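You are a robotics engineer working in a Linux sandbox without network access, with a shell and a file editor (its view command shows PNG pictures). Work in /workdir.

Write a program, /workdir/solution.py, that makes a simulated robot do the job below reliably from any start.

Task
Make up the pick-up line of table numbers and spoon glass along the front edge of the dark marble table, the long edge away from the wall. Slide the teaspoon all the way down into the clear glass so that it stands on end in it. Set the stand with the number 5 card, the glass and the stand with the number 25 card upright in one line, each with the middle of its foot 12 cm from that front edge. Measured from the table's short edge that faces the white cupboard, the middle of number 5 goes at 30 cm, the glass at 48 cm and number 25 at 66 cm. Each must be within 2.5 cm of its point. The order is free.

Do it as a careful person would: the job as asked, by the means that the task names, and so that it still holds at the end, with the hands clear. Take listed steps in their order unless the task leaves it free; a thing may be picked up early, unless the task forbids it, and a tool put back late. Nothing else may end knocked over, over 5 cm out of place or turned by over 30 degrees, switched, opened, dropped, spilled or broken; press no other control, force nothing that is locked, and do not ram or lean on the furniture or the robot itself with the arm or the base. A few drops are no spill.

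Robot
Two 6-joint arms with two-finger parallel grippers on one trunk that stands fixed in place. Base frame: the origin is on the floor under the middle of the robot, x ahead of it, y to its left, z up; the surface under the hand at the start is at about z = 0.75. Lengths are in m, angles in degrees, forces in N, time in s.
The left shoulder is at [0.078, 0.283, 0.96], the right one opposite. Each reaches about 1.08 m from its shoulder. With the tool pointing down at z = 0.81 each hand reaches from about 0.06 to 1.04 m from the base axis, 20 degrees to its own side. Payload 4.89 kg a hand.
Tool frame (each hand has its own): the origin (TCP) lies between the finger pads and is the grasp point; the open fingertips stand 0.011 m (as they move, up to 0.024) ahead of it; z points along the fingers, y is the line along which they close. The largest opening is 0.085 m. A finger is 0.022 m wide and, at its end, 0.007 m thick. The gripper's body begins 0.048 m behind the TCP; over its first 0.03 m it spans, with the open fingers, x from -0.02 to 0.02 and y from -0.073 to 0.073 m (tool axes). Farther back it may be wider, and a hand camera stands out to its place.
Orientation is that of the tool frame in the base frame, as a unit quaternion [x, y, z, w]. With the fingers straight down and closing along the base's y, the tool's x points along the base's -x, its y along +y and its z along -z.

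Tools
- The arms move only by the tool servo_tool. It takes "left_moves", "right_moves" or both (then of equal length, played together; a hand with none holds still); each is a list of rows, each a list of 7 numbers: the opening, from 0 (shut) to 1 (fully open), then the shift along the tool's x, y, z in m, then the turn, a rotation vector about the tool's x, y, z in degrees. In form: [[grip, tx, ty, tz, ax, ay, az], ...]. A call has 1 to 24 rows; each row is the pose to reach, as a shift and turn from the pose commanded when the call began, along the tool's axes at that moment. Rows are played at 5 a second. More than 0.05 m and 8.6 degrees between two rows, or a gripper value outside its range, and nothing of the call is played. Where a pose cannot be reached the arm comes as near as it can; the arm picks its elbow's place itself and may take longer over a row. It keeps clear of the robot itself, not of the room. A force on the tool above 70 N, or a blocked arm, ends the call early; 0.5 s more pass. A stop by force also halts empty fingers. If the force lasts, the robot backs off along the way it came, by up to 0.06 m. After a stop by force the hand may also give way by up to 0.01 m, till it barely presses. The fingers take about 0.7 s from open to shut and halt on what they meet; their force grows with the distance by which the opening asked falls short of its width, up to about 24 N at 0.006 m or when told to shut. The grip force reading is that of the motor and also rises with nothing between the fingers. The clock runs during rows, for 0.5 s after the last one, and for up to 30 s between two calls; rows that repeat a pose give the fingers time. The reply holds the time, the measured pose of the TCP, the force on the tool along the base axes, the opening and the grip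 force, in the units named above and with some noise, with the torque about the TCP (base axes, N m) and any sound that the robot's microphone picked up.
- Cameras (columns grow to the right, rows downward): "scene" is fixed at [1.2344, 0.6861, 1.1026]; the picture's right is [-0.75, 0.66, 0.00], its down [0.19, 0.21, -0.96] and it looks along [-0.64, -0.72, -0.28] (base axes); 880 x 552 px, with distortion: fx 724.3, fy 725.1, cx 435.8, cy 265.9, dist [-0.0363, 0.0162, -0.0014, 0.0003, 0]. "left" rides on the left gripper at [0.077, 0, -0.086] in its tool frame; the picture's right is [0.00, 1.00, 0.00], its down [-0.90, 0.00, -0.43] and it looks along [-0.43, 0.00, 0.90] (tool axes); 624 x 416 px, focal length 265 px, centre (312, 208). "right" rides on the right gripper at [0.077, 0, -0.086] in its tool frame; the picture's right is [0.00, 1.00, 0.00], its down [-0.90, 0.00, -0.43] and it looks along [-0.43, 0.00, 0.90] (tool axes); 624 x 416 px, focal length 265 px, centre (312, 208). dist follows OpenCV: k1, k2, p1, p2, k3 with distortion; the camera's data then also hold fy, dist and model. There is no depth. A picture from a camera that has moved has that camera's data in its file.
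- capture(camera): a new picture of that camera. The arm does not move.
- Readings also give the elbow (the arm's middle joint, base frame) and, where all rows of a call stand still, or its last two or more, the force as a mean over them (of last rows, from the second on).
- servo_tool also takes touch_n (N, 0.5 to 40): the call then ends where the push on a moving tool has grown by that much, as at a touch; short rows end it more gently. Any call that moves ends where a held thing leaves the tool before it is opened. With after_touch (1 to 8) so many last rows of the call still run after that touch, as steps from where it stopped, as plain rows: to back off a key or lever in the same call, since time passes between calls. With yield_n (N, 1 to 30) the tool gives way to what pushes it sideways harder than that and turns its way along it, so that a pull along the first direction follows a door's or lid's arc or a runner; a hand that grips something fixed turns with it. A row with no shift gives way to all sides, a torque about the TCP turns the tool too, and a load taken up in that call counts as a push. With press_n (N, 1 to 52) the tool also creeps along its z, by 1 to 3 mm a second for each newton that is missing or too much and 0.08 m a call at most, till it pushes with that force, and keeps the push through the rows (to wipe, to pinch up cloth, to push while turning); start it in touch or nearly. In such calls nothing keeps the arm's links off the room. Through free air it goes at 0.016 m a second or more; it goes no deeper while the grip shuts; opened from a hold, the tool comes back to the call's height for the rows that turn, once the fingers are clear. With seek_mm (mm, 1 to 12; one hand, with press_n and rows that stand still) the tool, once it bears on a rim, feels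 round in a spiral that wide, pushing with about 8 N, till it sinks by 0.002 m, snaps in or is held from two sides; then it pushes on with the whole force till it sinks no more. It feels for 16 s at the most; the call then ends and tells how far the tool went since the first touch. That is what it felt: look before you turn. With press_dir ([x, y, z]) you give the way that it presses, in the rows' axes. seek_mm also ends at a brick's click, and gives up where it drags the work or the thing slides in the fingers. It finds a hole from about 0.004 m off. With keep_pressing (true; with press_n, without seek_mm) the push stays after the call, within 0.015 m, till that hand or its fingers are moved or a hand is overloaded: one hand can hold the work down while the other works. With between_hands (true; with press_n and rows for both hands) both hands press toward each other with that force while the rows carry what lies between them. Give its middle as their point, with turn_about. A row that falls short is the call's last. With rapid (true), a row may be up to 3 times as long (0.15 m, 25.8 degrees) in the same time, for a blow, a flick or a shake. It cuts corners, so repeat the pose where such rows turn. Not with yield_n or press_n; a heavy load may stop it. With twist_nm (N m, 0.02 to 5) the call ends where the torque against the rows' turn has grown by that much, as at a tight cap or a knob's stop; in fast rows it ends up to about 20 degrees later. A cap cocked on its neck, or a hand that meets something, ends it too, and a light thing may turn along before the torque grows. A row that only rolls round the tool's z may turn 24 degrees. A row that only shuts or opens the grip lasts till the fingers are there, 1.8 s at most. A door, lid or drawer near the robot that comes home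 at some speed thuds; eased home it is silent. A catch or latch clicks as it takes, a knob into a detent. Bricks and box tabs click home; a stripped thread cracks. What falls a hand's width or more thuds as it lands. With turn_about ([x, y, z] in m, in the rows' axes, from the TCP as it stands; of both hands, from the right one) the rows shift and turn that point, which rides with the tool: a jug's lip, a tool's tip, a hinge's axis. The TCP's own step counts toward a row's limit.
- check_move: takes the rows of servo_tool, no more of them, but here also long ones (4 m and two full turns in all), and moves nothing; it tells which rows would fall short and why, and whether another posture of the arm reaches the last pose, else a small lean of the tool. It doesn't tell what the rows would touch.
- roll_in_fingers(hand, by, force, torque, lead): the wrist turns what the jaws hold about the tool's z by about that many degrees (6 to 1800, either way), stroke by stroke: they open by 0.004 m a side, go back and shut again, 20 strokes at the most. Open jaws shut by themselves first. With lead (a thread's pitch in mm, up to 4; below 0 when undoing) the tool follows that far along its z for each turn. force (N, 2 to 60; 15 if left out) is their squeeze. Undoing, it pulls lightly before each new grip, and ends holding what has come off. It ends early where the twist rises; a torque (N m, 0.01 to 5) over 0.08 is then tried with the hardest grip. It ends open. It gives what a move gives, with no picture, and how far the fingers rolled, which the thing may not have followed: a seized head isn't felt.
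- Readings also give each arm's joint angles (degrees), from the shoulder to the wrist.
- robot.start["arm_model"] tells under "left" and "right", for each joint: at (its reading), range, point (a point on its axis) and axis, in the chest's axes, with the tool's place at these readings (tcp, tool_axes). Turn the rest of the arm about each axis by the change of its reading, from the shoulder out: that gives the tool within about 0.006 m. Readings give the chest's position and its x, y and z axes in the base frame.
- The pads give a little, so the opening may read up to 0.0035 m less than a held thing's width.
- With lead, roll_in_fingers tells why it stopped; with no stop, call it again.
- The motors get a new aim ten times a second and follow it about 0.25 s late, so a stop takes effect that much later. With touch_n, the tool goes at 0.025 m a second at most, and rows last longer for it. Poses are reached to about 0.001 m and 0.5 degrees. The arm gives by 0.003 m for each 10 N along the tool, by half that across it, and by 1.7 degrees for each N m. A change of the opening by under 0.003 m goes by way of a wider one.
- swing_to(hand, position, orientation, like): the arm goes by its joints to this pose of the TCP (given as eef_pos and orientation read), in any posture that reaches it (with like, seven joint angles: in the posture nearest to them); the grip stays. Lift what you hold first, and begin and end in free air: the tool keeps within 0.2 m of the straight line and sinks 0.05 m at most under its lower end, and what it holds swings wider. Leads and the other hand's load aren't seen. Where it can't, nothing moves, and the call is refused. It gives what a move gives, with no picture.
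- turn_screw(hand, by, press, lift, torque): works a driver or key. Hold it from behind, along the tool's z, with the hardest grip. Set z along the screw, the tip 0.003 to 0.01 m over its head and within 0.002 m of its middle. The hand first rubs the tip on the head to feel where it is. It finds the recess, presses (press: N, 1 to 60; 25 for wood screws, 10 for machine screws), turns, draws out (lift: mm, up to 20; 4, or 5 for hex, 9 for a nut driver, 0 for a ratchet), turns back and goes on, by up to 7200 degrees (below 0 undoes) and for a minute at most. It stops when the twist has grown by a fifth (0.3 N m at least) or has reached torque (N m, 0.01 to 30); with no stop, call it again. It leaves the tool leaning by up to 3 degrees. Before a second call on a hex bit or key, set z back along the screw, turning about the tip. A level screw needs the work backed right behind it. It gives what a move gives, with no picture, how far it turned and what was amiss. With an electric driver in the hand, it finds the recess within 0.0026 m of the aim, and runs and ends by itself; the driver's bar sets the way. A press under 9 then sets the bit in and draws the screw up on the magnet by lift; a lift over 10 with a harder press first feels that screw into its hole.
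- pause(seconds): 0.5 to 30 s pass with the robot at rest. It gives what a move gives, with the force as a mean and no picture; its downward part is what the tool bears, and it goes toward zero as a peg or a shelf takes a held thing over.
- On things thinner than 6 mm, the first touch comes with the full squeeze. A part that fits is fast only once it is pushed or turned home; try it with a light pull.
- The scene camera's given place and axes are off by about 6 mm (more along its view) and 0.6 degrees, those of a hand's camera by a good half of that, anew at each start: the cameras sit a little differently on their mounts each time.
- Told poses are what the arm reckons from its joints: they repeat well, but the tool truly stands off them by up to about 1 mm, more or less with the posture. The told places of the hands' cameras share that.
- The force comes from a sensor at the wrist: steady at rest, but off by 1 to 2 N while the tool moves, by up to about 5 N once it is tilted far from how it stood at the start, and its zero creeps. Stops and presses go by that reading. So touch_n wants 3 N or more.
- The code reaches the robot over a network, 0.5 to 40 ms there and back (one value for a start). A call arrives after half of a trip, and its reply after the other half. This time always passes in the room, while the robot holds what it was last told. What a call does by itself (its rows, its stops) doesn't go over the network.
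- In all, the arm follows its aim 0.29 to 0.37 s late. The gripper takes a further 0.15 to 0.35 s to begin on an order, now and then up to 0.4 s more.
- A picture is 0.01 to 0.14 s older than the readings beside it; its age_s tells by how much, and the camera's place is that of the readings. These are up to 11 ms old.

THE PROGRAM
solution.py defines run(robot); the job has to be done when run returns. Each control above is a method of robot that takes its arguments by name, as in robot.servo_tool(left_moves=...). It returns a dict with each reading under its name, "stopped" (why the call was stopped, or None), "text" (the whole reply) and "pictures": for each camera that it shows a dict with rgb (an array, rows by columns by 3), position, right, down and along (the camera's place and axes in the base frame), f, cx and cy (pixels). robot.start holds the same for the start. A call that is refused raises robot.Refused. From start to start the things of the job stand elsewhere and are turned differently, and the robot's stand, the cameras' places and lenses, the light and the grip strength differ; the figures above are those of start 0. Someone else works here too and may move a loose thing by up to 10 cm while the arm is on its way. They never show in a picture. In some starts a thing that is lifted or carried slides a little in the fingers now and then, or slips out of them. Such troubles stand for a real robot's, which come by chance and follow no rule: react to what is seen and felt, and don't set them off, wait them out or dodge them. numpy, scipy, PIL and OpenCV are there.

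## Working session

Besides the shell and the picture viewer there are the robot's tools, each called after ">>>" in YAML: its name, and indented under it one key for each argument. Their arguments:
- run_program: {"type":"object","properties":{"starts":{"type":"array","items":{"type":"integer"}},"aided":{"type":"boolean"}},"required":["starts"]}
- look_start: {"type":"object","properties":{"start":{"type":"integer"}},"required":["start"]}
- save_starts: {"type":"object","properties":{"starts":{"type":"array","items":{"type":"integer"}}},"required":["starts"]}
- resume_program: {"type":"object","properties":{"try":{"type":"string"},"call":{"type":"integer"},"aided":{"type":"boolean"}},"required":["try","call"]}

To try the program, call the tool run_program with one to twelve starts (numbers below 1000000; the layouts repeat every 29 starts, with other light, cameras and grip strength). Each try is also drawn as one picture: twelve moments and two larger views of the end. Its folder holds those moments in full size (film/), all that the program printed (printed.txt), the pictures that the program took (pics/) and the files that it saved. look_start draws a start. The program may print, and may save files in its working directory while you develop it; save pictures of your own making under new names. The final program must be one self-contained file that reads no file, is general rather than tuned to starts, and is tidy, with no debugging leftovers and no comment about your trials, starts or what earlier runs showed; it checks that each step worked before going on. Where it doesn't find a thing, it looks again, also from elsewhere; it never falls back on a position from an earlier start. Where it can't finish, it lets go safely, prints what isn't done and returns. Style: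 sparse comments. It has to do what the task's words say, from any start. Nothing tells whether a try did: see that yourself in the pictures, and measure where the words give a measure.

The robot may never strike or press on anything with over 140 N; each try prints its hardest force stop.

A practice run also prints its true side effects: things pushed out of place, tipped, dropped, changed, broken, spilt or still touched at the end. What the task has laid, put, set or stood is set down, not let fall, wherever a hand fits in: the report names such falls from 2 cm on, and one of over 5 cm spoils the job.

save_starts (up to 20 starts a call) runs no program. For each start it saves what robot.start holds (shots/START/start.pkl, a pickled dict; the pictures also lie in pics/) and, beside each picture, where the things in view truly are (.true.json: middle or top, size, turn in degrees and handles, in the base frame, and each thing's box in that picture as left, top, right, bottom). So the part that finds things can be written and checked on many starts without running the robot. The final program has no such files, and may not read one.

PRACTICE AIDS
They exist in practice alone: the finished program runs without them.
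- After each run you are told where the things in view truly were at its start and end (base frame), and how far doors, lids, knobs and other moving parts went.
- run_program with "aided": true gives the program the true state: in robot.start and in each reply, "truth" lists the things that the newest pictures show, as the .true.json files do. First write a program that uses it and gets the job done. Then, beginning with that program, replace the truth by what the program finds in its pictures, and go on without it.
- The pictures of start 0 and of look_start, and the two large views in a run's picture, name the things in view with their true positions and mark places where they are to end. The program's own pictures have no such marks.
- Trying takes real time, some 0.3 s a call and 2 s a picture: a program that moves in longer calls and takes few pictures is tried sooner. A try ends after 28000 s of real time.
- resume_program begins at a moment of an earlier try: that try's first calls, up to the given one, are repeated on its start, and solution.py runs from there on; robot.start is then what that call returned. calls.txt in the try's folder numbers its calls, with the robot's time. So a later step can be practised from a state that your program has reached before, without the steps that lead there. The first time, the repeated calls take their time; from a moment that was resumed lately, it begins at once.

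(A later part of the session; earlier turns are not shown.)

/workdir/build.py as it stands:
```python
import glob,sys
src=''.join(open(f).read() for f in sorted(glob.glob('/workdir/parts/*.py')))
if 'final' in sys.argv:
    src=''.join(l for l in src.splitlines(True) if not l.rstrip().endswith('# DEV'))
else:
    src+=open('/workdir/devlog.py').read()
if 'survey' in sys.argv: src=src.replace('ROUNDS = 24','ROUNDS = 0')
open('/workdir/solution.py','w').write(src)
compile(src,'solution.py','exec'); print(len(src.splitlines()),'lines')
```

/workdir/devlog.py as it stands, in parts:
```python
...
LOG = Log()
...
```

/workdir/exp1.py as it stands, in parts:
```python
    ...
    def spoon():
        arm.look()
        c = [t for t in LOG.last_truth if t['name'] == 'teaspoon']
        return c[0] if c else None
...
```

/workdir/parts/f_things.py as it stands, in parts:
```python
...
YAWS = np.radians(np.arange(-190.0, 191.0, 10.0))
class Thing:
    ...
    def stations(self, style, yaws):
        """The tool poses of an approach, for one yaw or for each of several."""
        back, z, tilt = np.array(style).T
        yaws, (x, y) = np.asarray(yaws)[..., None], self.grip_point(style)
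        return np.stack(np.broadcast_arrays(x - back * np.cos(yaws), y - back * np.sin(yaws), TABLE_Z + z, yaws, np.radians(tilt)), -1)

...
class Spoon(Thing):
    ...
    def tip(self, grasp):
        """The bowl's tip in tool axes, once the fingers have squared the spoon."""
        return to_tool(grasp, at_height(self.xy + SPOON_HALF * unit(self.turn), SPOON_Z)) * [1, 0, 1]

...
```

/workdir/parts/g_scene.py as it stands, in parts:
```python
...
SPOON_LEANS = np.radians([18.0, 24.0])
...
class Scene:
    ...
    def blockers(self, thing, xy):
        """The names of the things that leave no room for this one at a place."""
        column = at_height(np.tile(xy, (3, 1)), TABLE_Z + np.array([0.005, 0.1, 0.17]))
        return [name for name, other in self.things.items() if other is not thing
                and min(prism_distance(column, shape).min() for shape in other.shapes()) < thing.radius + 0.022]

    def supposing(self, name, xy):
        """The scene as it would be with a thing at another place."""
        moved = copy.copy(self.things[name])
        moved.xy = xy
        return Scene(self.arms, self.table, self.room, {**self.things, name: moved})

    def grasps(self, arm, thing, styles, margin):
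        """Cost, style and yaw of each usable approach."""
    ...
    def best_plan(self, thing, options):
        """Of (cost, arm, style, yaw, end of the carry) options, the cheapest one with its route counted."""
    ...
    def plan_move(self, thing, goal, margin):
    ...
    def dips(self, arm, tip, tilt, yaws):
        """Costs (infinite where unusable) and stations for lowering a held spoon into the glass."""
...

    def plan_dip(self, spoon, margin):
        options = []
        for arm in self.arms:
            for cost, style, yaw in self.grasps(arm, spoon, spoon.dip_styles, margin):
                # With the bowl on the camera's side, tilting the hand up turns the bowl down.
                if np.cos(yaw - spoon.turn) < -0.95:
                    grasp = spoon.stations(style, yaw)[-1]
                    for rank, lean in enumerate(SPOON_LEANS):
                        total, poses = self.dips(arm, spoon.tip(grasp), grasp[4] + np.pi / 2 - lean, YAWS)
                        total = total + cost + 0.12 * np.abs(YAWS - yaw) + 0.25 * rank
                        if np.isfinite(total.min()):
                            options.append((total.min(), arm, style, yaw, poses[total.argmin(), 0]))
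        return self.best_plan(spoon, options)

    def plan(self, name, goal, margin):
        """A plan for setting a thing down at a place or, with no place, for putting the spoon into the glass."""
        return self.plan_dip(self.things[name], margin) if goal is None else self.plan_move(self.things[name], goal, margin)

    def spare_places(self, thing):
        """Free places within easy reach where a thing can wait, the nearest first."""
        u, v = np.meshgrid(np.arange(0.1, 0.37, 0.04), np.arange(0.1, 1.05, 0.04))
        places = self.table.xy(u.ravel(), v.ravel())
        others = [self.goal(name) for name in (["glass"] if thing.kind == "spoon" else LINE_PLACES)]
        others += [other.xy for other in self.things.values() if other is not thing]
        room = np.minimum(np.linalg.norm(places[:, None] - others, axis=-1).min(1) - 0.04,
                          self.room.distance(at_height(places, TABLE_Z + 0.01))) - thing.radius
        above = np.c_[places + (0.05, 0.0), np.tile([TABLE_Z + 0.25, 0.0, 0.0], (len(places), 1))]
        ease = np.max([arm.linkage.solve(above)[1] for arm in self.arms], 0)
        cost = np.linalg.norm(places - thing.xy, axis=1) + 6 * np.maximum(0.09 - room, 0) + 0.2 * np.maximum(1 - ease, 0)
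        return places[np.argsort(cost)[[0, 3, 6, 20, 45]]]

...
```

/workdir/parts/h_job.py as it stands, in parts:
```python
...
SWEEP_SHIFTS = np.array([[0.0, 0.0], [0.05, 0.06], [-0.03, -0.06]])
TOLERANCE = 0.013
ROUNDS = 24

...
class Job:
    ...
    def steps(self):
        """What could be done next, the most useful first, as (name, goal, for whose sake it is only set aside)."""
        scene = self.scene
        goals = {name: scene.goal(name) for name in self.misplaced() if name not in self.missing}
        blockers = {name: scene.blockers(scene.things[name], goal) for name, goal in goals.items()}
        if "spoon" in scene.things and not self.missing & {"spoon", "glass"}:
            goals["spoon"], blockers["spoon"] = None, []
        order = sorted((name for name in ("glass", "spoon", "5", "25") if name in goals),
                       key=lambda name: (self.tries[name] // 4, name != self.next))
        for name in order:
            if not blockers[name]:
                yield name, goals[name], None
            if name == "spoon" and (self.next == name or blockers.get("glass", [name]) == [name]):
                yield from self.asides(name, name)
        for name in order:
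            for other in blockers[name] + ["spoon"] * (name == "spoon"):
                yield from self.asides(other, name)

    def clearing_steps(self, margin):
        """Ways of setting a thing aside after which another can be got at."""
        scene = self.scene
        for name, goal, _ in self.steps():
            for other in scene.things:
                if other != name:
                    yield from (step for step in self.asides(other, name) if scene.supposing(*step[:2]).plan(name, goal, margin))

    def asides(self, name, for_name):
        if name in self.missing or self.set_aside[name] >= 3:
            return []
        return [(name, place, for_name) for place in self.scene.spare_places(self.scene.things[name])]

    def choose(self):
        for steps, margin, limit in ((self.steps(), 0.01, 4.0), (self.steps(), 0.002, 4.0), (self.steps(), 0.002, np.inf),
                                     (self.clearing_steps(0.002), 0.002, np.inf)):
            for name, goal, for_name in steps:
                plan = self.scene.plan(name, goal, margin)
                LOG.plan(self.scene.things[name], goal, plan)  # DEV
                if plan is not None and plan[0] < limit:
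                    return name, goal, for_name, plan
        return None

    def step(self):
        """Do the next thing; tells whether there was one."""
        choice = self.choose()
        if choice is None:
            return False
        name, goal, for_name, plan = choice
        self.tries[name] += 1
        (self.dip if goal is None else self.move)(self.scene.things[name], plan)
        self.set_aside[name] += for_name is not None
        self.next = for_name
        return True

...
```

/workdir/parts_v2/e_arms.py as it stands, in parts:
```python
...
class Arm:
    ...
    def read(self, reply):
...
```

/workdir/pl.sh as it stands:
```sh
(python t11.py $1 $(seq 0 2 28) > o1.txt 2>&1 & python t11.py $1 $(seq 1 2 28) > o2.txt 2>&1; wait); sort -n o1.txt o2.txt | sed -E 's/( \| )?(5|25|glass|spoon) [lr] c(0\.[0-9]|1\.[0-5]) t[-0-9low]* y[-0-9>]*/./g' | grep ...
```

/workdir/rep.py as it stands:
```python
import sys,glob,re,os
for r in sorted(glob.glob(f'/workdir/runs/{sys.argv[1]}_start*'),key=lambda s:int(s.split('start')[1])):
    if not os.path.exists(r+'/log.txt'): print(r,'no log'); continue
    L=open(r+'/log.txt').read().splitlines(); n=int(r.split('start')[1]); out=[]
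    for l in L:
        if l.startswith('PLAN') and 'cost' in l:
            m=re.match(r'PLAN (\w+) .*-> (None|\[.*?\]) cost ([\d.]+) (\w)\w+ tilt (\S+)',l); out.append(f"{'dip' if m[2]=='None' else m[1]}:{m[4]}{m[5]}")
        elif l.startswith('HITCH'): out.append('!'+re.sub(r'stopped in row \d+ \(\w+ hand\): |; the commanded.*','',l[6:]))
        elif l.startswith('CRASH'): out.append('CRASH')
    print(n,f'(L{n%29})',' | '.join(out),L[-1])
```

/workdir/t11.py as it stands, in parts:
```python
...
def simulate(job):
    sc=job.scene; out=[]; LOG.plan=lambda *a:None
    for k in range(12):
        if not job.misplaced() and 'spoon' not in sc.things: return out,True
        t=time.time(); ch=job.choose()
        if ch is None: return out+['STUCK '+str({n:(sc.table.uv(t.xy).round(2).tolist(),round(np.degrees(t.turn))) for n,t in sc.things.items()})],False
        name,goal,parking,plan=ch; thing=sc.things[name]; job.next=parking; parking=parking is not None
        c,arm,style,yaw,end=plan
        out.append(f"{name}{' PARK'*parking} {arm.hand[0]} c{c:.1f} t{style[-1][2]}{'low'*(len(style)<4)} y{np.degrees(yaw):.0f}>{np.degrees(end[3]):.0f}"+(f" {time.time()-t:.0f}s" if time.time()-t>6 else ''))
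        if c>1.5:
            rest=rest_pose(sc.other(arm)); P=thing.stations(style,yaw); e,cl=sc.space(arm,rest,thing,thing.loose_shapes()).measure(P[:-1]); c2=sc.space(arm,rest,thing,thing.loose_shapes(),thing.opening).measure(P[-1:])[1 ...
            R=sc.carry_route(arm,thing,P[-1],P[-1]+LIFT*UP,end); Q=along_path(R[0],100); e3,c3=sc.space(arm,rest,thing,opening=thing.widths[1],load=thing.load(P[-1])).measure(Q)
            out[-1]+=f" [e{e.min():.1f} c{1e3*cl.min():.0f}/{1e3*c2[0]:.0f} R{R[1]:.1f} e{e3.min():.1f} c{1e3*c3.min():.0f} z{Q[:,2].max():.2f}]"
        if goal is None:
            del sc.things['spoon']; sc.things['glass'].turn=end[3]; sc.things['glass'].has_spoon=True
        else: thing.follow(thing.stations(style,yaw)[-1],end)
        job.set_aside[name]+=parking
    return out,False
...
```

```bash
cd /workdir && python - <<'EOF'
p='parts/g_scene.py'; s=open(p).read()
old=s[s.index("    def plan(self, name, goal, margin):"):s.index("    def spare_places")]
new='''    def plan(self, name, goal, margin, limit):
        """A plan for setting a thing down at a place or, with no place, for putting the spoon into the glass."""
        plan = self.plan_dip(self.things[name], margin) if goal is None else self.plan_move(self.things[name], goal, margin)
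        return plan if plan is not None and plan[0] < limit else None

'''
s=s.replace(old,new); open(p,'w').write(s)
p='parts/h_job.py'; s=open(p).read()
old=s[s.index("    def clearing_steps"):s.index("    def asides(")]
new='''    def clearing_steps(self, *demands):
        """Ways of setting a thing aside after which another can be got at."""
        scene = self.scene
        for name, goal, _ in self.steps():
            for other in scene.things:
                if other != name:
                    yield from (step for step in self.asides(other, name) if scene.supposing(*step[:2]).plan(name, goal, *demands))

'''
s=s.replace(old,new)
old=s[s.index("    def choose(self):"):s.index("    def step(self):")]
new='''    def choose(self):
        for demands in DEMANDS:
            for name, goal, for_name in itertools.chain(self.steps(), self.clearing_steps(*demands)):
                plan = self.scene.plan(name, goal, *demands)
                LOG.plan(self.scene.things[name], goal, plan)  # DEV
                if plan is not None:
                    return name, goal, for_name, plan
        return None

'''
s=s.replace(old,new).replace("        self.next = for_name\n","        self.next = None if for_name == name else for_name\n")
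s=s.replace("TOLERANCE = 0.013\n","# The least clearance and the highest cost of a plan; the later pairs count only at need.\nDEMANDS = ((0.01, 4.0), (0.002, 4.0), (0.002, np.inf))\nTOLERANCE = 0.013\n")
open(p,'w').write(s)
s=open('t11.py').read(); open('t11.py','w').write(s.replace("job.next=parking;","job.next=None if parking==name else parking;"))
EOF
python build.py; for s in 0 2 4 5; do echo seed $s; bash pl.sh $s | sed -E 's/ \[e[^]]*\]//g' | grep -E "False|c[3-9]\.|PARK.*PARK|[0-9]s|rror" | cut -c1-300; done
```

```text
1699 lines
seed 0
22 True . | spoon PARK r c3.2 t12 y110>30...
25 True ... | glass r c3.4 t0 y-120>-120
seed 2
15 True ... | spoon PARK l c4.5 t30 y-74>-140 78s.
22 True ... | spoon PARK l c6.2 t12 y-44>-120 61s.
23 True . | spoon PARK l c1.4 t20 y25>10 | spoon PARK r c0.6 t12 y10>10 | spoon PARK r c0.6 t12 y10>10.. | spoon l c1.7 t-4 y10>10
24 True . | spoon PARK l c3.0 t20low y-82>0...
seed 4
0 True ... | glass PARK r c0.7 t0 y0>0 6s..
4 True . | glass PARK l c0.2 t0 y0>0 14s...
11 True . | spoon PARK r c3.9 t4low y-145>-20...
24 True . | spoon PARK l c3.4 t30 y-90>-10.. | glass PARK r c0.6 t12 y-10>-10..
25 True . | glass r c3.3 t12 y-10>-10..
seed 5
3 True ... | spoon PARK l c5.2 t20 y1>-140 57s.
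5 True . | spoon PARK l c3.3 t12 y-6>-20...
15 True ... | spoon PARK l c5.6 t30 y-60>-130 82s.
```

```bash
cd /workdir && python - <<'EOF'
p='parts/g_scene.py'; s=open(p).read()
old=s[s.index("    def plan_dip(self, spoon, margin):"):s.index("    def plan(self, name")]
new='''    def dip_grasps(self, spoon, margin):
        """Grasps with the bowl on the camera's side, so that tilting the hand up turns the bowl down."""
        return [(cost, arm, style, yaw) for arm in self.arms for cost, style, yaw in self.grasps(arm, spoon, spoon.dip_styles, margin)
                if np.cos(yaw - spoon.turn) < -0.95]

    def lies_handy(self, spoon):
        return any(cost < 0.8 for cost, *_ in self.dip_grasps(spoon, 0.01))

    def plan_dip(self, spoon, margin):
        options = []
        for cost, arm, style, yaw in self.dip_grasps(spoon, margin):
            grasp = spoon.stations(style, yaw)[-1]
            for rank, lean in enumerate(SPOON_LEANS):
                total, poses = self.dips(arm, spoon.tip(grasp), grasp[4] + np.pi / 2 - lean, YAWS)
                total = total + cost + 0.12 * np.abs(YAWS - yaw) + 0.25 * rank
                if np.isfinite(total.min()):
                    options.append((total.min(), arm, style, yaw, poses[total.argmin(), 0]))
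        return self.best_plan(spoon, options)

'''
s=s.replace(old,new); open(p,'w').write(s)
p='parts/h_job.py'; s=open(p).read()
old='''            if name == "spoon" and (self.next == name or blockers.get("glass", [name]) == [name]):
                yield from self.asides(name, name)
'''
new='''            if name == "spoon" and not scene.lies_handy(scene.things[name]):
                yield from self.asides(name, name)
'''
assert old in s; s=s.replace(old,new); open(p,'w').write(s)
EOF
python build.py; for s in 0 2 4; do echo seed $s; bash pl.sh $s | sed -E 's/ \[e[^]]*\]//g' | grep -E "False|c[3-9]\.|PARK|[0-9]s|rror" | cut -c1-300; done
```

```text
1704 lines
seed 0
5 True . | spoon PARK l c1.3 t12 y18>10...
22 True . | spoon PARK r c3.2 t12 y110>30...
24 True . | spoon PARK l c1.7 t12low y-90>-10...
25 True ... | glass r c3.4 t0 y-120>-120
seed 2
2 True . | spoon PARK l c0.5 t4 y64>10...
5 True . | spoon PARK l c0.7 t12 y18>10...
8 True . | spoon PARK l c0.9 t4 y78>10...
9 True . | spoon PARK l c0.7 t4low y22>20...
15 True ... | spoon PARK l c4.5 t30 y-74>-140 97s.
20 True . | spoon PARK l c0.7 t4 y26>10...
22 True ... | spoon PARK l c6.2 t12 y-44>-120 73s.
23 True . | spoon PARK l c1.4 t20 y25>10 | spoon PARK r c0.6 t12 y10>10 | spoon PARK r c0.6 t12 y10>10.. | spoon l c1.7 t-4 y10>10
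24 True . | spoon PARK l c3.0 t20low y-82>0...
seed 4
0 True ... | glass PARK r c0.7 t0 y0>0..
3 True . | spoon PARK l c2.8 t30 y-37>-150...
4 True . | glass PARK l c0.2 t0 y0>0 15s...
11 True . | spoon PARK r c3.9 t4low y-145>-20...
24 True . | spoon PARK l c3.4 t30 y-90>-10.. | glass PARK r c0.6 t12 y-10>-10..
25 True . | glass r c3.3 t12 y-10>-10..
```

```bash
cd /workdir && python - <<'EOF'
p='parts/h_job.py'; s=open(p).read()
old=s[s.index("    def asides("):s.index("    def choose(self):")]
new='''    def asides(self, name, for_name):
        """Each time a thing is set aside again, only farther places are left."""
        places = [] if name in self.missing else self.scene.spare_places(self.scene.things[name])
        return [(name, place, for_name) for place in places[2 * self.set_aside[name]:]]

'''
s=s.replace(old,new); open(p,'w').write(s)
EOF
python build.py; python t11.py 2 23 | sed -E 's/ \[e[^]]*\]//g'
```

```text
1704 lines
23 True glass l c0.3 t0 y0>0 | spoon PARK l c1.4 t20 y25>10 | spoon PARK r c1.2 t12 y10>20 | spoon l c0.6 t-4 y20>10 | 5 r c0.2 t55 y10>10 | 25 l c0.4 t55 y40>30
```

>>> run_program:
  starts: [58,61,63,73,78,80,82,83,84,74,77,59]

```text
start 58: the program ran to its end; ended at 329 s after 158 calls; force stops 0; side effects: none; picture: runs/025_start58/film.png
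truly, at the start (base frame, m): teaspoon middle [0.728, -0.017, 0.757], turned -119.0 degrees; glass top [0.989, 0.191, 0.762], turned -61.0 degrees; tumbler middle [0.989, 0.191, 0.796], turned -61.0 degrees; dark marble table top [0.951, 0.124, 0.75], turned -90.0 degrees; table number middle [0.633, 0.168, 0.855], turned -158.0 degrees; table number middle [0.721, -0.309, 0.855], turned -180.0 degrees
truly, at the end (base frame, m): teaspoon middle [0.732, 0.005, 0.817], turned -163.0 degrees; glass top [0.72, 0.001, 0.762], turned -62.0 degrees; tumbler middle [0.72, 0.001, 0.796], turned -62.0 degrees; dark marble table top [0.951, 0.124, 0.75], turned -90.0 degrees; table number middle [0.721, 0.181, 0.855], turned -159.0 degrees; table number middle [0.72, -0.184, 0.855], turned -179.0 degrees
Looking again: the spoon is not where it was
Done.

start 61: the program ran to its end; ended at 251 s after 121 calls; force stops 0; side effects: none; picture: runs/025_start61/film.png
truly, at the start (base frame, m): teaspoon middle [0.973, 0.164, 0.757], turned -38.0 degrees; glass top [0.789, 0.148, 0.762], turned -106.0 degrees; tumbler middle [0.789, 0.148, 0.796], turned -106.0 degrees; dark marble table top [0.901, 0.024, 0.75], turned -90.0 degrees; table number middle [0.679, 0.52, 0.855], turned -48.0 degrees; table number middle [0.609, -0.356, 0.855], turned -25.0 degrees
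truly, at the end (base frame, m): teaspoon middle [0.683, -0.096, 0.817], turned -158.0 degrees; glass top [0.67, -0.1, 0.762], turned -105.0 degrees; tumbler middle [0.67, -0.1, 0.796], turned -105.0 degrees; dark marble table top [0.901, 0.024, 0.75], turned -90.0 degrees; table number middle [0.669, 0.08, 0.855], turned -58.0 degrees; table number middle [0.67, -0.279, 0.855], turned -25.0 degrees
truly, parts that move: spray bottle trigger turns from 0 (shut) to 20 (open) degrees: -0 at the start, -0 to -0 on the way, -0 at the end
Done.

start 63: the program ran to its end; ended at 327 s after 163 calls; force stops 0; side effects: none; picture: runs/025_start63/film.png
truly, at the start (base frame, m): teaspoon middle [0.876, 0.0, 0.757], turned -162.0 degrees; glass top [0.872, 0.283, 0.762], turned 62.0 degrees; tumbler middle [0.872, 0.283, 0.796], turned 62.0 degrees; dark marble table top [0.901, 0.074, 0.75], turned -90.0 degrees; table number middle [0.75, 0.528, 0.855], turned 58.0 degrees; table number middle [0.79, -0.199, 0.855], turned 90.0 degrees; standing paper napkin middle [0.949, -0.14, 0.84], its own corners [[0.948, -0.108, 0.79], [0.953, -0.172, 0.79], [0.955, -0.182, 0.888], [0.942, -0.099, 0.888]], 8% lying open
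truly, at the end (base frame, m): teaspoon middle [0.679, -0.047, 0.817], turned -173.0 degrees; glass top [0.667, -0.048, 0.762], turned 54.0 degrees; tumbler middle [0.667, -0.048, 0.796], turned 54.0 degrees; dark marble table top [0.901, 0.074, 0.75], turned -90.0 degrees; table number middle [0.663, 0.135, 0.855], turned 67.0 degrees; table number middle [0.67, -0.227, 0.855], turned 91.0 degrees
Done.

start 73: the program ran to its end; ended at 241 s after 117 calls; force stops 0; side effects: none; picture: runs/025_start73/film.png
truly, at the start (base frame, m): teaspoon middle [0.949, 0.287, 0.757], turned -99.0 degrees; glass top [0.745, -0.138, 0.762], turned 76.0 degrees; tumbler middle [0.745, -0.138, 0.796], turned 76.0 degrees; dark marble table top [0.901, 0.074, 0.75], turned -90.0 degrees; table number middle [0.735, 0.326, 0.855], turned -13.0 degrees; table number middle [0.708, -0.348, 0.855], turned -80.0 degrees
truly, at the end (base frame, m): teaspoon middle [0.683, -0.049, 0.817], turned -178.0 degrees; glass top [0.67, -0.05, 0.762], turned 77.0 degrees; tumbler middle [0.67, -0.05, 0.796], turned 77.0 degrees; dark marble table top [0.901, 0.074, 0.75], turned -90.0 degrees; table number middle [0.671, 0.132, 0.855], turned -13.0 degrees; table number middle [0.675, -0.23, 0.855], turned -78.0 degrees
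truly, parts that move: spray bottle trigger turns from 0 (shut) to 20 (open) degrees: -0 at the start, -0 to -0 on the way, -0 at the end
Done.

start 78: the program ran to its end; ended at 232 s after 116 calls; force stops 0; side effects: none; picture: runs/025_start78/film.png
truly, at the start (base frame, m): teaspoon middle [0.837, 0.241, 0.757], turned -154.0 degrees; glass top [0.913, 0.013, 0.762], turned 104.0 degrees; tumbler middle [0.913, 0.013, 0.796], turned 104.0 degrees; dark marble table top [0.851, 0.024, 0.75], turned -90.0 degrees; table number middle [0.849, 0.348, 0.855], turned -168.0 degrees; table number middle [0.662, -0.352, 0.855], turned -3.0 degrees; standing paper napkin middle [0.899, -0.19, 0.84], its own corners [[0.898, -0.158, 0.79], [0.903, -0.222, 0.79], [0.905, -0.232, 0.888], [0.892, -0.149, 0.888]], 8% lying open; full napkin box middle [0.9, -0.19, 0.785], turned -82.0 degrees; boxed napkin stack middle [0.9, -0.19, 0.772]; full napkin box base middle [0.9, -0.19, 0.757], turned -82.0 degrees; open paper napkin middle [0.89, -0.43, 0.751], its own corners [[0.793, -0.318, 0.75], [0.778, -0.527, 0.75], [0.987, -0.542, 0.75], [1.002, -0.333, 0.75]], 100% lying open
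truly, at the end (base frame, m): teaspoon middle [0.634, -0.099, 0.817], turned -173.0 degrees; glass top [0.621, -0.099, 0.762], turned 104.0 degrees; tumbler middle [0.621, -0.099, 0.796], turned 104.0 degrees; dark marble table top [0.851, 0.024, 0.75], turned -90.0 degrees; table number middle [0.62, 0.081, 0.855], turned -168.0 degrees; table number middle [0.619, -0.286, 0.855], turned -3.0 degrees
truly, parts that move: spray bottle trigger turns from 0 (shut) to 20 (open) degrees: -0 at the start, -0 to -0 on the way, -0 at the end
Done.

start 80: the program ran to its end; ended at 301 s after 143 calls; force stops 0; side effects: none; picture: runs/025_start80/film.png
truly, at the start (base frame, m): teaspoon middle [0.777, -0.067, 0.757], turned -94.0 degrees; glass top [0.886, 0.169, 0.762], turned -92.0 degrees; tumbler middle [0.886, 0.169, 0.796], turned -92.0 degrees; dark marble table top [0.901, 0.074, 0.75], turned -90.0 degrees; table number middle [0.64, 0.515, 0.855], turned 57.0 degrees; table number middle [0.76, -0.382, 0.855], turned -26.0 degrees; standing paper napkin middle [0.949, -0.14, 0.84], its own corners [[0.948, -0.108, 0.79], [0.953, -0.172, 0.79], [0.955, -0.182, 0.888], [0.942, -0.099, 0.888]], 8% lying open; open paper napkin middle [0.94, -0.38, 0.751], its own corners [[0.843, -0.268, 0.75], [0.828, -0.477, 0.75], [1.037, -0.492, 0.75], [1.052, -0.283, 0.75]], 100% lying open; full napkin box middle [0.95, -0.14, 0.785], turned -82.0 degrees; boxed napkin stack middle [0.95, -0.14, 0.772]; full napkin box base middle [0.95, -0.14, 0.757], turned -82.0 degrees
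truly, at the end (base frame, m): teaspoon middle [0.683, -0.052, 0.818], turned -172.0 degrees; glass top [0.67, -0.051, 0.762], turned -96.0 degrees; tumbler middle [0.67, -0.051, 0.796], turned -96.0 degrees; dark marble table top [0.901, 0.074, 0.75], turned -90.0 degrees; table number middle [0.67, 0.132, 0.855], turned 57.0 degrees; table number middle [0.672, -0.23, 0.855], turned -25.0 degrees
Done.

start 82: the program ran to its end; ended at 274 s after 137 calls; force stops 0; side effects: none; picture: runs/025_start82/film.png
truly, at the start (base frame, m): teaspoon middle [0.878, 0.0, 0.757], turned 90.0 degrees; glass top [0.913, 0.277, 0.762], turned 20.0 degrees; tumbler middle [0.913, 0.277, 0.796], turned 20.0 degrees; dark marble table top [0.951, 0.074, 0.75], turned -90.0 degrees; table number middle [0.838, 0.542, 0.855], turned 14.0 degrees; table number middle [0.83, -0.149, 0.855], turned -83.0 degrees
truly, at the end (base frame, m): teaspoon middle [0.733, -0.05, 0.817], turned 171.0 degrees; glass top [0.721, -0.048, 0.762], turned 20.0 degrees; tumbler middle [0.721, -0.048, 0.796], turned 20.0 degrees; dark marble table top [0.951, 0.074, 0.75], turned -90.0 degrees; table number middle [0.721, 0.133, 0.855], turned 15.0 degrees; table number middle [0.719, -0.229, 0.855], turned -82.0 degrees
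Done.

start 83: the program ran to its end; ended at 669 s after 316 calls; force stops 0; side effects: none; picture: runs/025_start83/film.png
truly, at the start (base frame, m): teaspoon middle [0.418, -0.058, 0.757], turned 105.0 degrees; glass top [0.834, -0.129, 0.762], turned 98.0 degrees; tumbler middle [0.834, -0.129, 0.796], turned 98.0 degrees; dark marble table top [0.651, 0.024, 0.75], turned -90.0 degrees; table number middle [0.47, 0.469, 0.855], turned -146.0 degrees; table number middle [0.482, -0.385, 0.855], turned -38.0 degrees; standing paper napkin middle [0.699, -0.19, 0.84], its own corners [[0.698, -0.158, 0.79], [0.703, -0.222, 0.79], [0.705, -0.232, 0.888], [0.692, -0.148, 0.888]], 8% lying open; open paper napkin middle [0.69, -0.43, 0.751], its own corners [[0.593, -0.318, 0.75], [0.578, -0.527, 0.75], [0.787, -0.542, 0.75], [0.802, -0.333, 0.75]], 100% lying open; full napkin box middle [0.7, -0.19, 0.785], turned -82.0 degrees; boxed napkin stack middle [0.7, -0.19, 0.772]; spray bottle middle [0.94, -0.51, 0.885], turned 110.0 degrees; full napkin box base middle [0.7, -0.19, 0.757], turned -82.0 degrees; sponge middle [0.91, -0.36, 0.766]; pepper shaker middle [0.93, -0.22, 0.794], turned -90.0 degrees; napkin box middle [0.836, 0.357, 0.78], turned -95.0 degrees
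truly, at the end (base frame, m): teaspoon middle [0.431, -0.091, 0.817], turned -134.0 degrees; glass top [0.421, -0.099, 0.762], turned 117.0 degrees; tumbler middle [0.421, -0.099, 0.796], turned 117.0 degrees; dark marble table top [0.651, 0.024, 0.75], turned -90.0 degrees; table number middle [0.42, 0.082, 0.855], turned 174.0 degrees; table number middle [0.42, -0.279, 0.855], turned -38.0 degrees; open paper napkin middle [0.69, -0.43, 0.751], its own corners [[0.593, -0.318, 0.75], [0.578, -0.527, 0.75], [0.787, -0.542, 0.75], [0.802, -0.333, 0.75]], 100% lying open
truly, parts that move: spray bottle trigger turns from 0 (shut) to 20 (open) degrees: -0 at the start, -0 to -0 on the way, -0 at the end
Looking again: stopped in row 6 (left hand): the held thing left the tool; the commanded pose is now the measured one
Looking again: stopped in row 13 (left hand): the held thing left the tool; the commanded pose is now the measured one
Looking again: the spoon is not where it was
Looking again: stopped in row 9 (right hand): the held thing left the tool; the commanded pose is now the measured one
Looking again: stopped in row 14 (left hand): the held thing left the tool; the commanded pose is now the measured one
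While looking: the spoon was not found
Looking again: the fingers met something on their way to the glass
Done.

start 84: the program ran to its end; ended at 324 s after 151 calls; force stops 0; side effects: none; picture: runs/025_start84/film.png
truly, at the start (base frame, m): teaspoon middle [0.833, 0.15, 0.757], turned -14.0 degrees; glass top [0.692, -0.077, 0.762], turned -117.0 degrees; tumbler middle [0.692, -0.077, 0.796], turned -117.0 degrees; dark marble table top [0.851, 0.124, 0.75], turned -90.0 degrees; table number middle [0.565, 0.539, 0.855], turned 19.0 degrees; table number middle [0.672, -0.435, 0.855], turned 158.0 degrees; standing paper napkin middle [0.899, -0.09, 0.84], its own corners [[0.898, -0.058, 0.79], [0.903, -0.122, 0.79], [0.905, -0.132, 0.888], [0.892, -0.049, 0.888]], 8% lying open; full napkin box middle [0.9, -0.09, 0.785], turned -82.0 degrees; open paper napkin middle [0.89, -0.33, 0.751], its own corners [[0.793, -0.218, 0.75], [0.778, -0.427, 0.75], [0.987, -0.442, 0.75], [1.002, -0.233, 0.75]], 100% lying open; boxed napkin stack middle [0.9, -0.09, 0.772]; full napkin box base middle [0.9, -0.09, 0.757], turned -82.0 degrees
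truly, at the end (base frame, m): teaspoon middle [0.625, 0.016, 0.817], turned -105.0 degrees; glass top [0.623, 0.004, 0.762], turned -116.0 degrees; tumbler middle [0.623, 0.004, 0.796], turned -116.0 degrees; dark marble table top [0.851, 0.124, 0.75], turned -90.0 degrees; table number middle [0.619, 0.182, 0.855], turned 18.0 degrees; table number middle [0.622, -0.18, 0.855], turned 159.0 degrees
truly, parts that move: spray bottle trigger turns from 0 (shut) to 20 (open) degrees: -0 at the start, -0 to -0 on the way, -0 at the end
Looking again: the spoon does not sit right in the fingers
Done.

start 74: the program ran to its end; ended at 249 s after 121 calls; force stops 0; side effects: none; picture: runs/025_start74/film.png
truly, at the start (base frame, m): teaspoon middle [0.61, 0.005, 0.757], turned -166.0 degrees; glass top [0.992, 0.125, 0.762], turned -31.0 degrees; tumbler middle [0.992, 0.125, 0.796], turned -31.0 degrees; dark marble table top [0.851, 0.024, 0.75], turned -90.0 degrees; table number middle [0.679, 0.33, 0.855], turned 56.0 degrees; table number middle [0.624, -0.381, 0.855], turned -76.0 degrees; standing paper napkin middle [0.899, -0.19, 0.84], its own corners [[0.898, -0.158, 0.79], [0.903, -0.222, 0.79], [0.905, -0.232, 0.888], [0.892, -0.149, 0.888]], 8% lying open; full napkin box middle [0.9, -0.19, 0.785], turned -82.0 degrees
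truly, at the end (base frame, m): teaspoon middle [0.634, -0.098, 0.817], turned -169.0 degrees; glass top [0.622, -0.1, 0.762], turned -31.0 degrees; tumbler middle [0.622, -0.1, 0.796], turned -31.0 degrees; dark marble table top [0.851, 0.024, 0.75], turned -90.0 degrees; table number middle [0.622, 0.079, 0.855], turned 57.0 degrees; table number middle [0.622, -0.279, 0.855], turned -68.0 degrees
truly, parts that move: spray bottle trigger turns from 0 (shut) to 20 (open) degrees: -0 at the start, -0 to -0 on the way, -0 at the end
Done.

start 77: the program ran to its end; ended at 257 s after 127 calls; force stops 0; side effects: none; picture: runs/025_start77/film.png
truly, at the start (base frame, m): teaspoon middle [0.669, 0.216, 0.757], turned -27.0 degrees; glass top [0.676, 0.025, 0.762], turned 173.0 degrees; tumbler middle [0.676, 0.025, 0.796], turned 173.0 degrees; dark marble table top [0.901, 0.074, 0.75], turned -90.0 degrees; table number middle [0.717, 0.374, 0.855], turned 81.0 degrees; table number middle [0.617, -0.3, 0.855], turned -96.0 degrees
truly, at the end (base frame, m): teaspoon middle [0.664, -0.037, 0.817], turned -53.0 degrees; glass top [0.672, -0.048, 0.762], turned 174.0 degrees; tumbler middle [0.672, -0.048, 0.796], turned 174.0 degrees; dark marble table top [0.901, 0.074, 0.75], turned -90.0 degrees; table number middle [0.67, 0.132, 0.855], turned 80.0 degrees; table number middle [0.669, -0.229, 0.855], turned -96.0 degrees
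truly, parts that move: spray bottle trigger turns from 0 (shut) to 20 (open) degrees: -0 at the start, -0 to -0 on the way, -0 at the end
Done.

start 59: the program ran to its end; ended at 271 s after 142 calls; force stops 0; side effects: none; picture: runs/025_start59/film.png
truly, at the start (base frame, m): teaspoon middle [0.606, 0.237, 0.757], turned -130.0 degrees; glass top [0.855, 0.226, 0.762], turned 170.0 degrees; tumbler middle [0.855, 0.226, 0.796], turned 170.0 degrees; dark marble table top [0.901, 0.124, 0.75], turned -90.0 degrees; table number middle [0.756, 0.454, 0.855], turned 173.0 degrees; table number middle [0.778, -0.249, 0.855], turned 20.0 degrees
truly, at the end (base frame, m): teaspoon middle [0.684, -0.001, 0.817], turned -171.0 degrees; glass top [0.671, 0.0, 0.762], turned -128.0 degrees; tumbler middle [0.671, 0.0, 0.796], turned -128.0 degrees; dark marble table top [0.901, 0.124, 0.75], turned -90.0 degrees; table number middle [0.67, 0.181, 0.855], turned 174.0 degrees; table number middle [0.671, -0.178, 0.855], turned 20.0 degrees
truly, parts that move: spray bottle trigger turns from 0 (shut) to 20 (open) degrees: -0 at the start, -0 to -0 on the way, -0 at the end
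Looking again: stopped in row 10 (left hand): the held thing left the tool; the commanded pose is now the measured one
Done.
```

```bash
cd /workdir && python rep.py 025 && grep -c LEANT runs/025_*/log.txt | tr '\n' ' '; echo; grep -nE "^PLAN.*cost|HITCH|leaning|held |spot|left the tool; the commanded pose is now the measured one \|" runs/025_start83/log.txt | sed -E 's/ g[0-9.]+ F.*stopped/ stopped/; s/; the commanded.*//' | cut -c1-170
```

```text
58 (L0) stand:r55 | stand:l55 | spoon:r12 | !the spoon is not where it was | glass:l24 | spoon:l4 | dip:l-4 real 428
59 (L1) glass:l0 | !the held thing left the tool | glass:l0 | dip:l-4 | stand:r55 | stand:l55 real 376
61 (L3) glass:l0 | dip:l-12 | stand:r55 | stand:l55 real 361
63 (L5) glass:l0 | spoon:l12 | dip:l-4 | stand:r55 | stand:r55 | stand:l55 real 443
73 (L15) glass:r0 | dip:l-4 | stand:r55 | stand:l55 real 335
74 (L16) glass:l24 | dip:r-12 | stand:l55 | stand:l55 real 351
77 (L19) glass:r0 | dip:r-4 | stand:l55 | stand:l55 real 344
78 (L20) glass:l24 | dip:l-4 | stand:r55 | stand:l55 real 322
80 (L22) glass:l0 | spoon:r12 | dip:l-4 | stand:r55 | stand:l55 real 414
82 (L24) glass:l0 | spoon:l12 | dip:l-4 | stand:r65 | stand:l55 real 381
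83 (L25) dip:l-4 | !the held thing left the tool | dip:l-4 | !the held thing left the tool | dip:l-4 | !the spoon is not where it was | spoon:r4 | !the held thing left the tool | stand:l55 | stand:l55 | spoon:l4 | dip:l-4 | !the held thing left the tool | glass:l0 | !the fingers met something on their way to the glass | glass:l12 real 838
84 (L26) glass:r0 | dip:r-12 | !the spoon does not sit right in the fingers | dip:l-4 | stand:r55 | stand:l55 real 439
runs/025_start58/log.txt:0 runs/025_start59/log.txt:0 runs/025_start61/log.txt:0 runs/025_start63/log.txt:0 runs/025_start73/log.txt:0 runs/025_start74/log.txt:0 runs/025_start77/log.txt:0 runs/025_start78/log.txt:0 runs/025_start80/log.txt:0 runs/025_start82/log.txt:0 runs/025_start83/log.txt:0 runs/025_start84/log.txt:0 
37:PLAN spoon [ 0.418 -0.06 ] -> None cost 1.10 left tilt -4 yaw -75 -> [-70.  68.] real 76
52:  t67.2 l 0.4244 -0.0851 0.8098 y-75.0 t-3.9 w0.0000 stopped in row 6 (left hand): the held thing left the tool
53:stopped in row 6 (left hand): the held thing left the tool
57:HITCH stopped in row 6 (left hand): the held thing left the tool
65: found spoon spot  [0.43 off 20.6] [0.21 off 94.3]
78:PLAN spoon [ 0.419 -0.08 ] -> None cost 1.06 left tilt -4 yaw -74 -> [-70.  68.] real 149
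94:held 0.4 [0.0977 0.0028 0.0238] swing 0.0
95:  t128.8 l 0.5343 -0.0620 0.8651 y-72.7 t6.6 w0.0000 stopped in row 13 (left hand): the held thing left the tool
96:stopped in row 13 (left hand): the held thing left the tool
99:HITCH stopped in row 13 (left hand): the held thing left the tool
107: found spoon spot  [0.43 off 30.8] [0.26 off 82.9]
121:PLAN spoon [ 0.526 -0.067] -> None cost 1.37 left tilt -4 yaw -65 -> [-80.  62.] real 219
134:HITCH the spoon is not where it was
142: found spoon spot  [0.39 off 90.7] [0.18 off 219.0]
157:PLAN spoon [ 0.575 -0.137] -> [0.6  0.04] cost 0.99 right tilt 4 yaw -64 -> [-10.   4.] real 276
173:  t232.1 r 0.5452 -0.0852 0.8089 y-53.1 t4.0 w0.0000 stopped in row 9 (right hand): the held thing left the tool
174:stopped in row 9 (right hand): the held thing left the tool
178:HITCH stopped in row 9 (right hand): the held thing left the tool
185: found spoon spot  [0.40 off 55.3] [0.20 off 119.8]
199:PLAN stand [ 0.481 -0.385] -> [ 0.42 -0.28] cost 0.21 left tilt 55 yaw -110 -> [-110.   55.] real 343
226:PLAN stand [0.47  0.468] -> [0.42 0.08] cost 0.61 left tilt 55 yaw -70 -> [-110.   55.] real 397
254:PLAN spoon [ 0.569 -0.133] -> [0.64 0.04] cost 1.02 left tilt 4 yaw -67 -> [-10.   4.] real 451
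281:PLAN spoon [0.639 0.04 ] -> None cost 1.45 left tilt -4 yaw -10 -> [-80.  62.] real 503
297:held 0.47 [0.097  0.0003 0.0386] swing 8.6
301:held 0.29 [ 0.0866 -0.0027  0.0869] swing 35.0
303:  t425.1 l 0.6946 0.0077 0.8921 y-21.7 t7.0 w0.0000 stopped in row 14 (left hand): the held thing left the tool
304:stopped in row 14 (left hand): the held thing left the tool
307:HITCH stopped in row 14 (left hand): the held thing left the tool
312: found glass spot  [0.44 off 124.0] [0.27 off 203.5]
319: found spoon spot  [0.30 off 142.0] [0.20 off 149.1]
323: found spoon spot  [0.27 off 138.1] [0.20 off 76.3]
349: found spoon spot  [0.25 off 485.4] [0.22 off 558.6]
354: found spoon spot  [0.33 off 135.8] [0.18 off 210.5]
359: found spoon spot  [0.21 off 157.6] [0.20 off 121.3]
385: found spoon spot  [0.26 off 485.9] [0.22 off 387.1]
390: found spoon spot  [0.32 off 142.4] [0.21 off 181.0]
400:PLAN glass [ 0.75  -0.033] -> [ 0.42 -0.1 ] cost 0.84 left tilt 0 yaw -50 -> [-50.   0.] real 716
416:HITCH the fingers met something on their way to the glass
420:leaning 0.58 40
426:leaning 0.57 38
435:PLAN glass [ 0.751 -0.032] -> [ 0.42 -0.1 ] cost 0.84 left tilt 12 yaw 40 -> [40. 12.] real 763
463:leaning 0.54 45
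467:leaning 0.53 39
```

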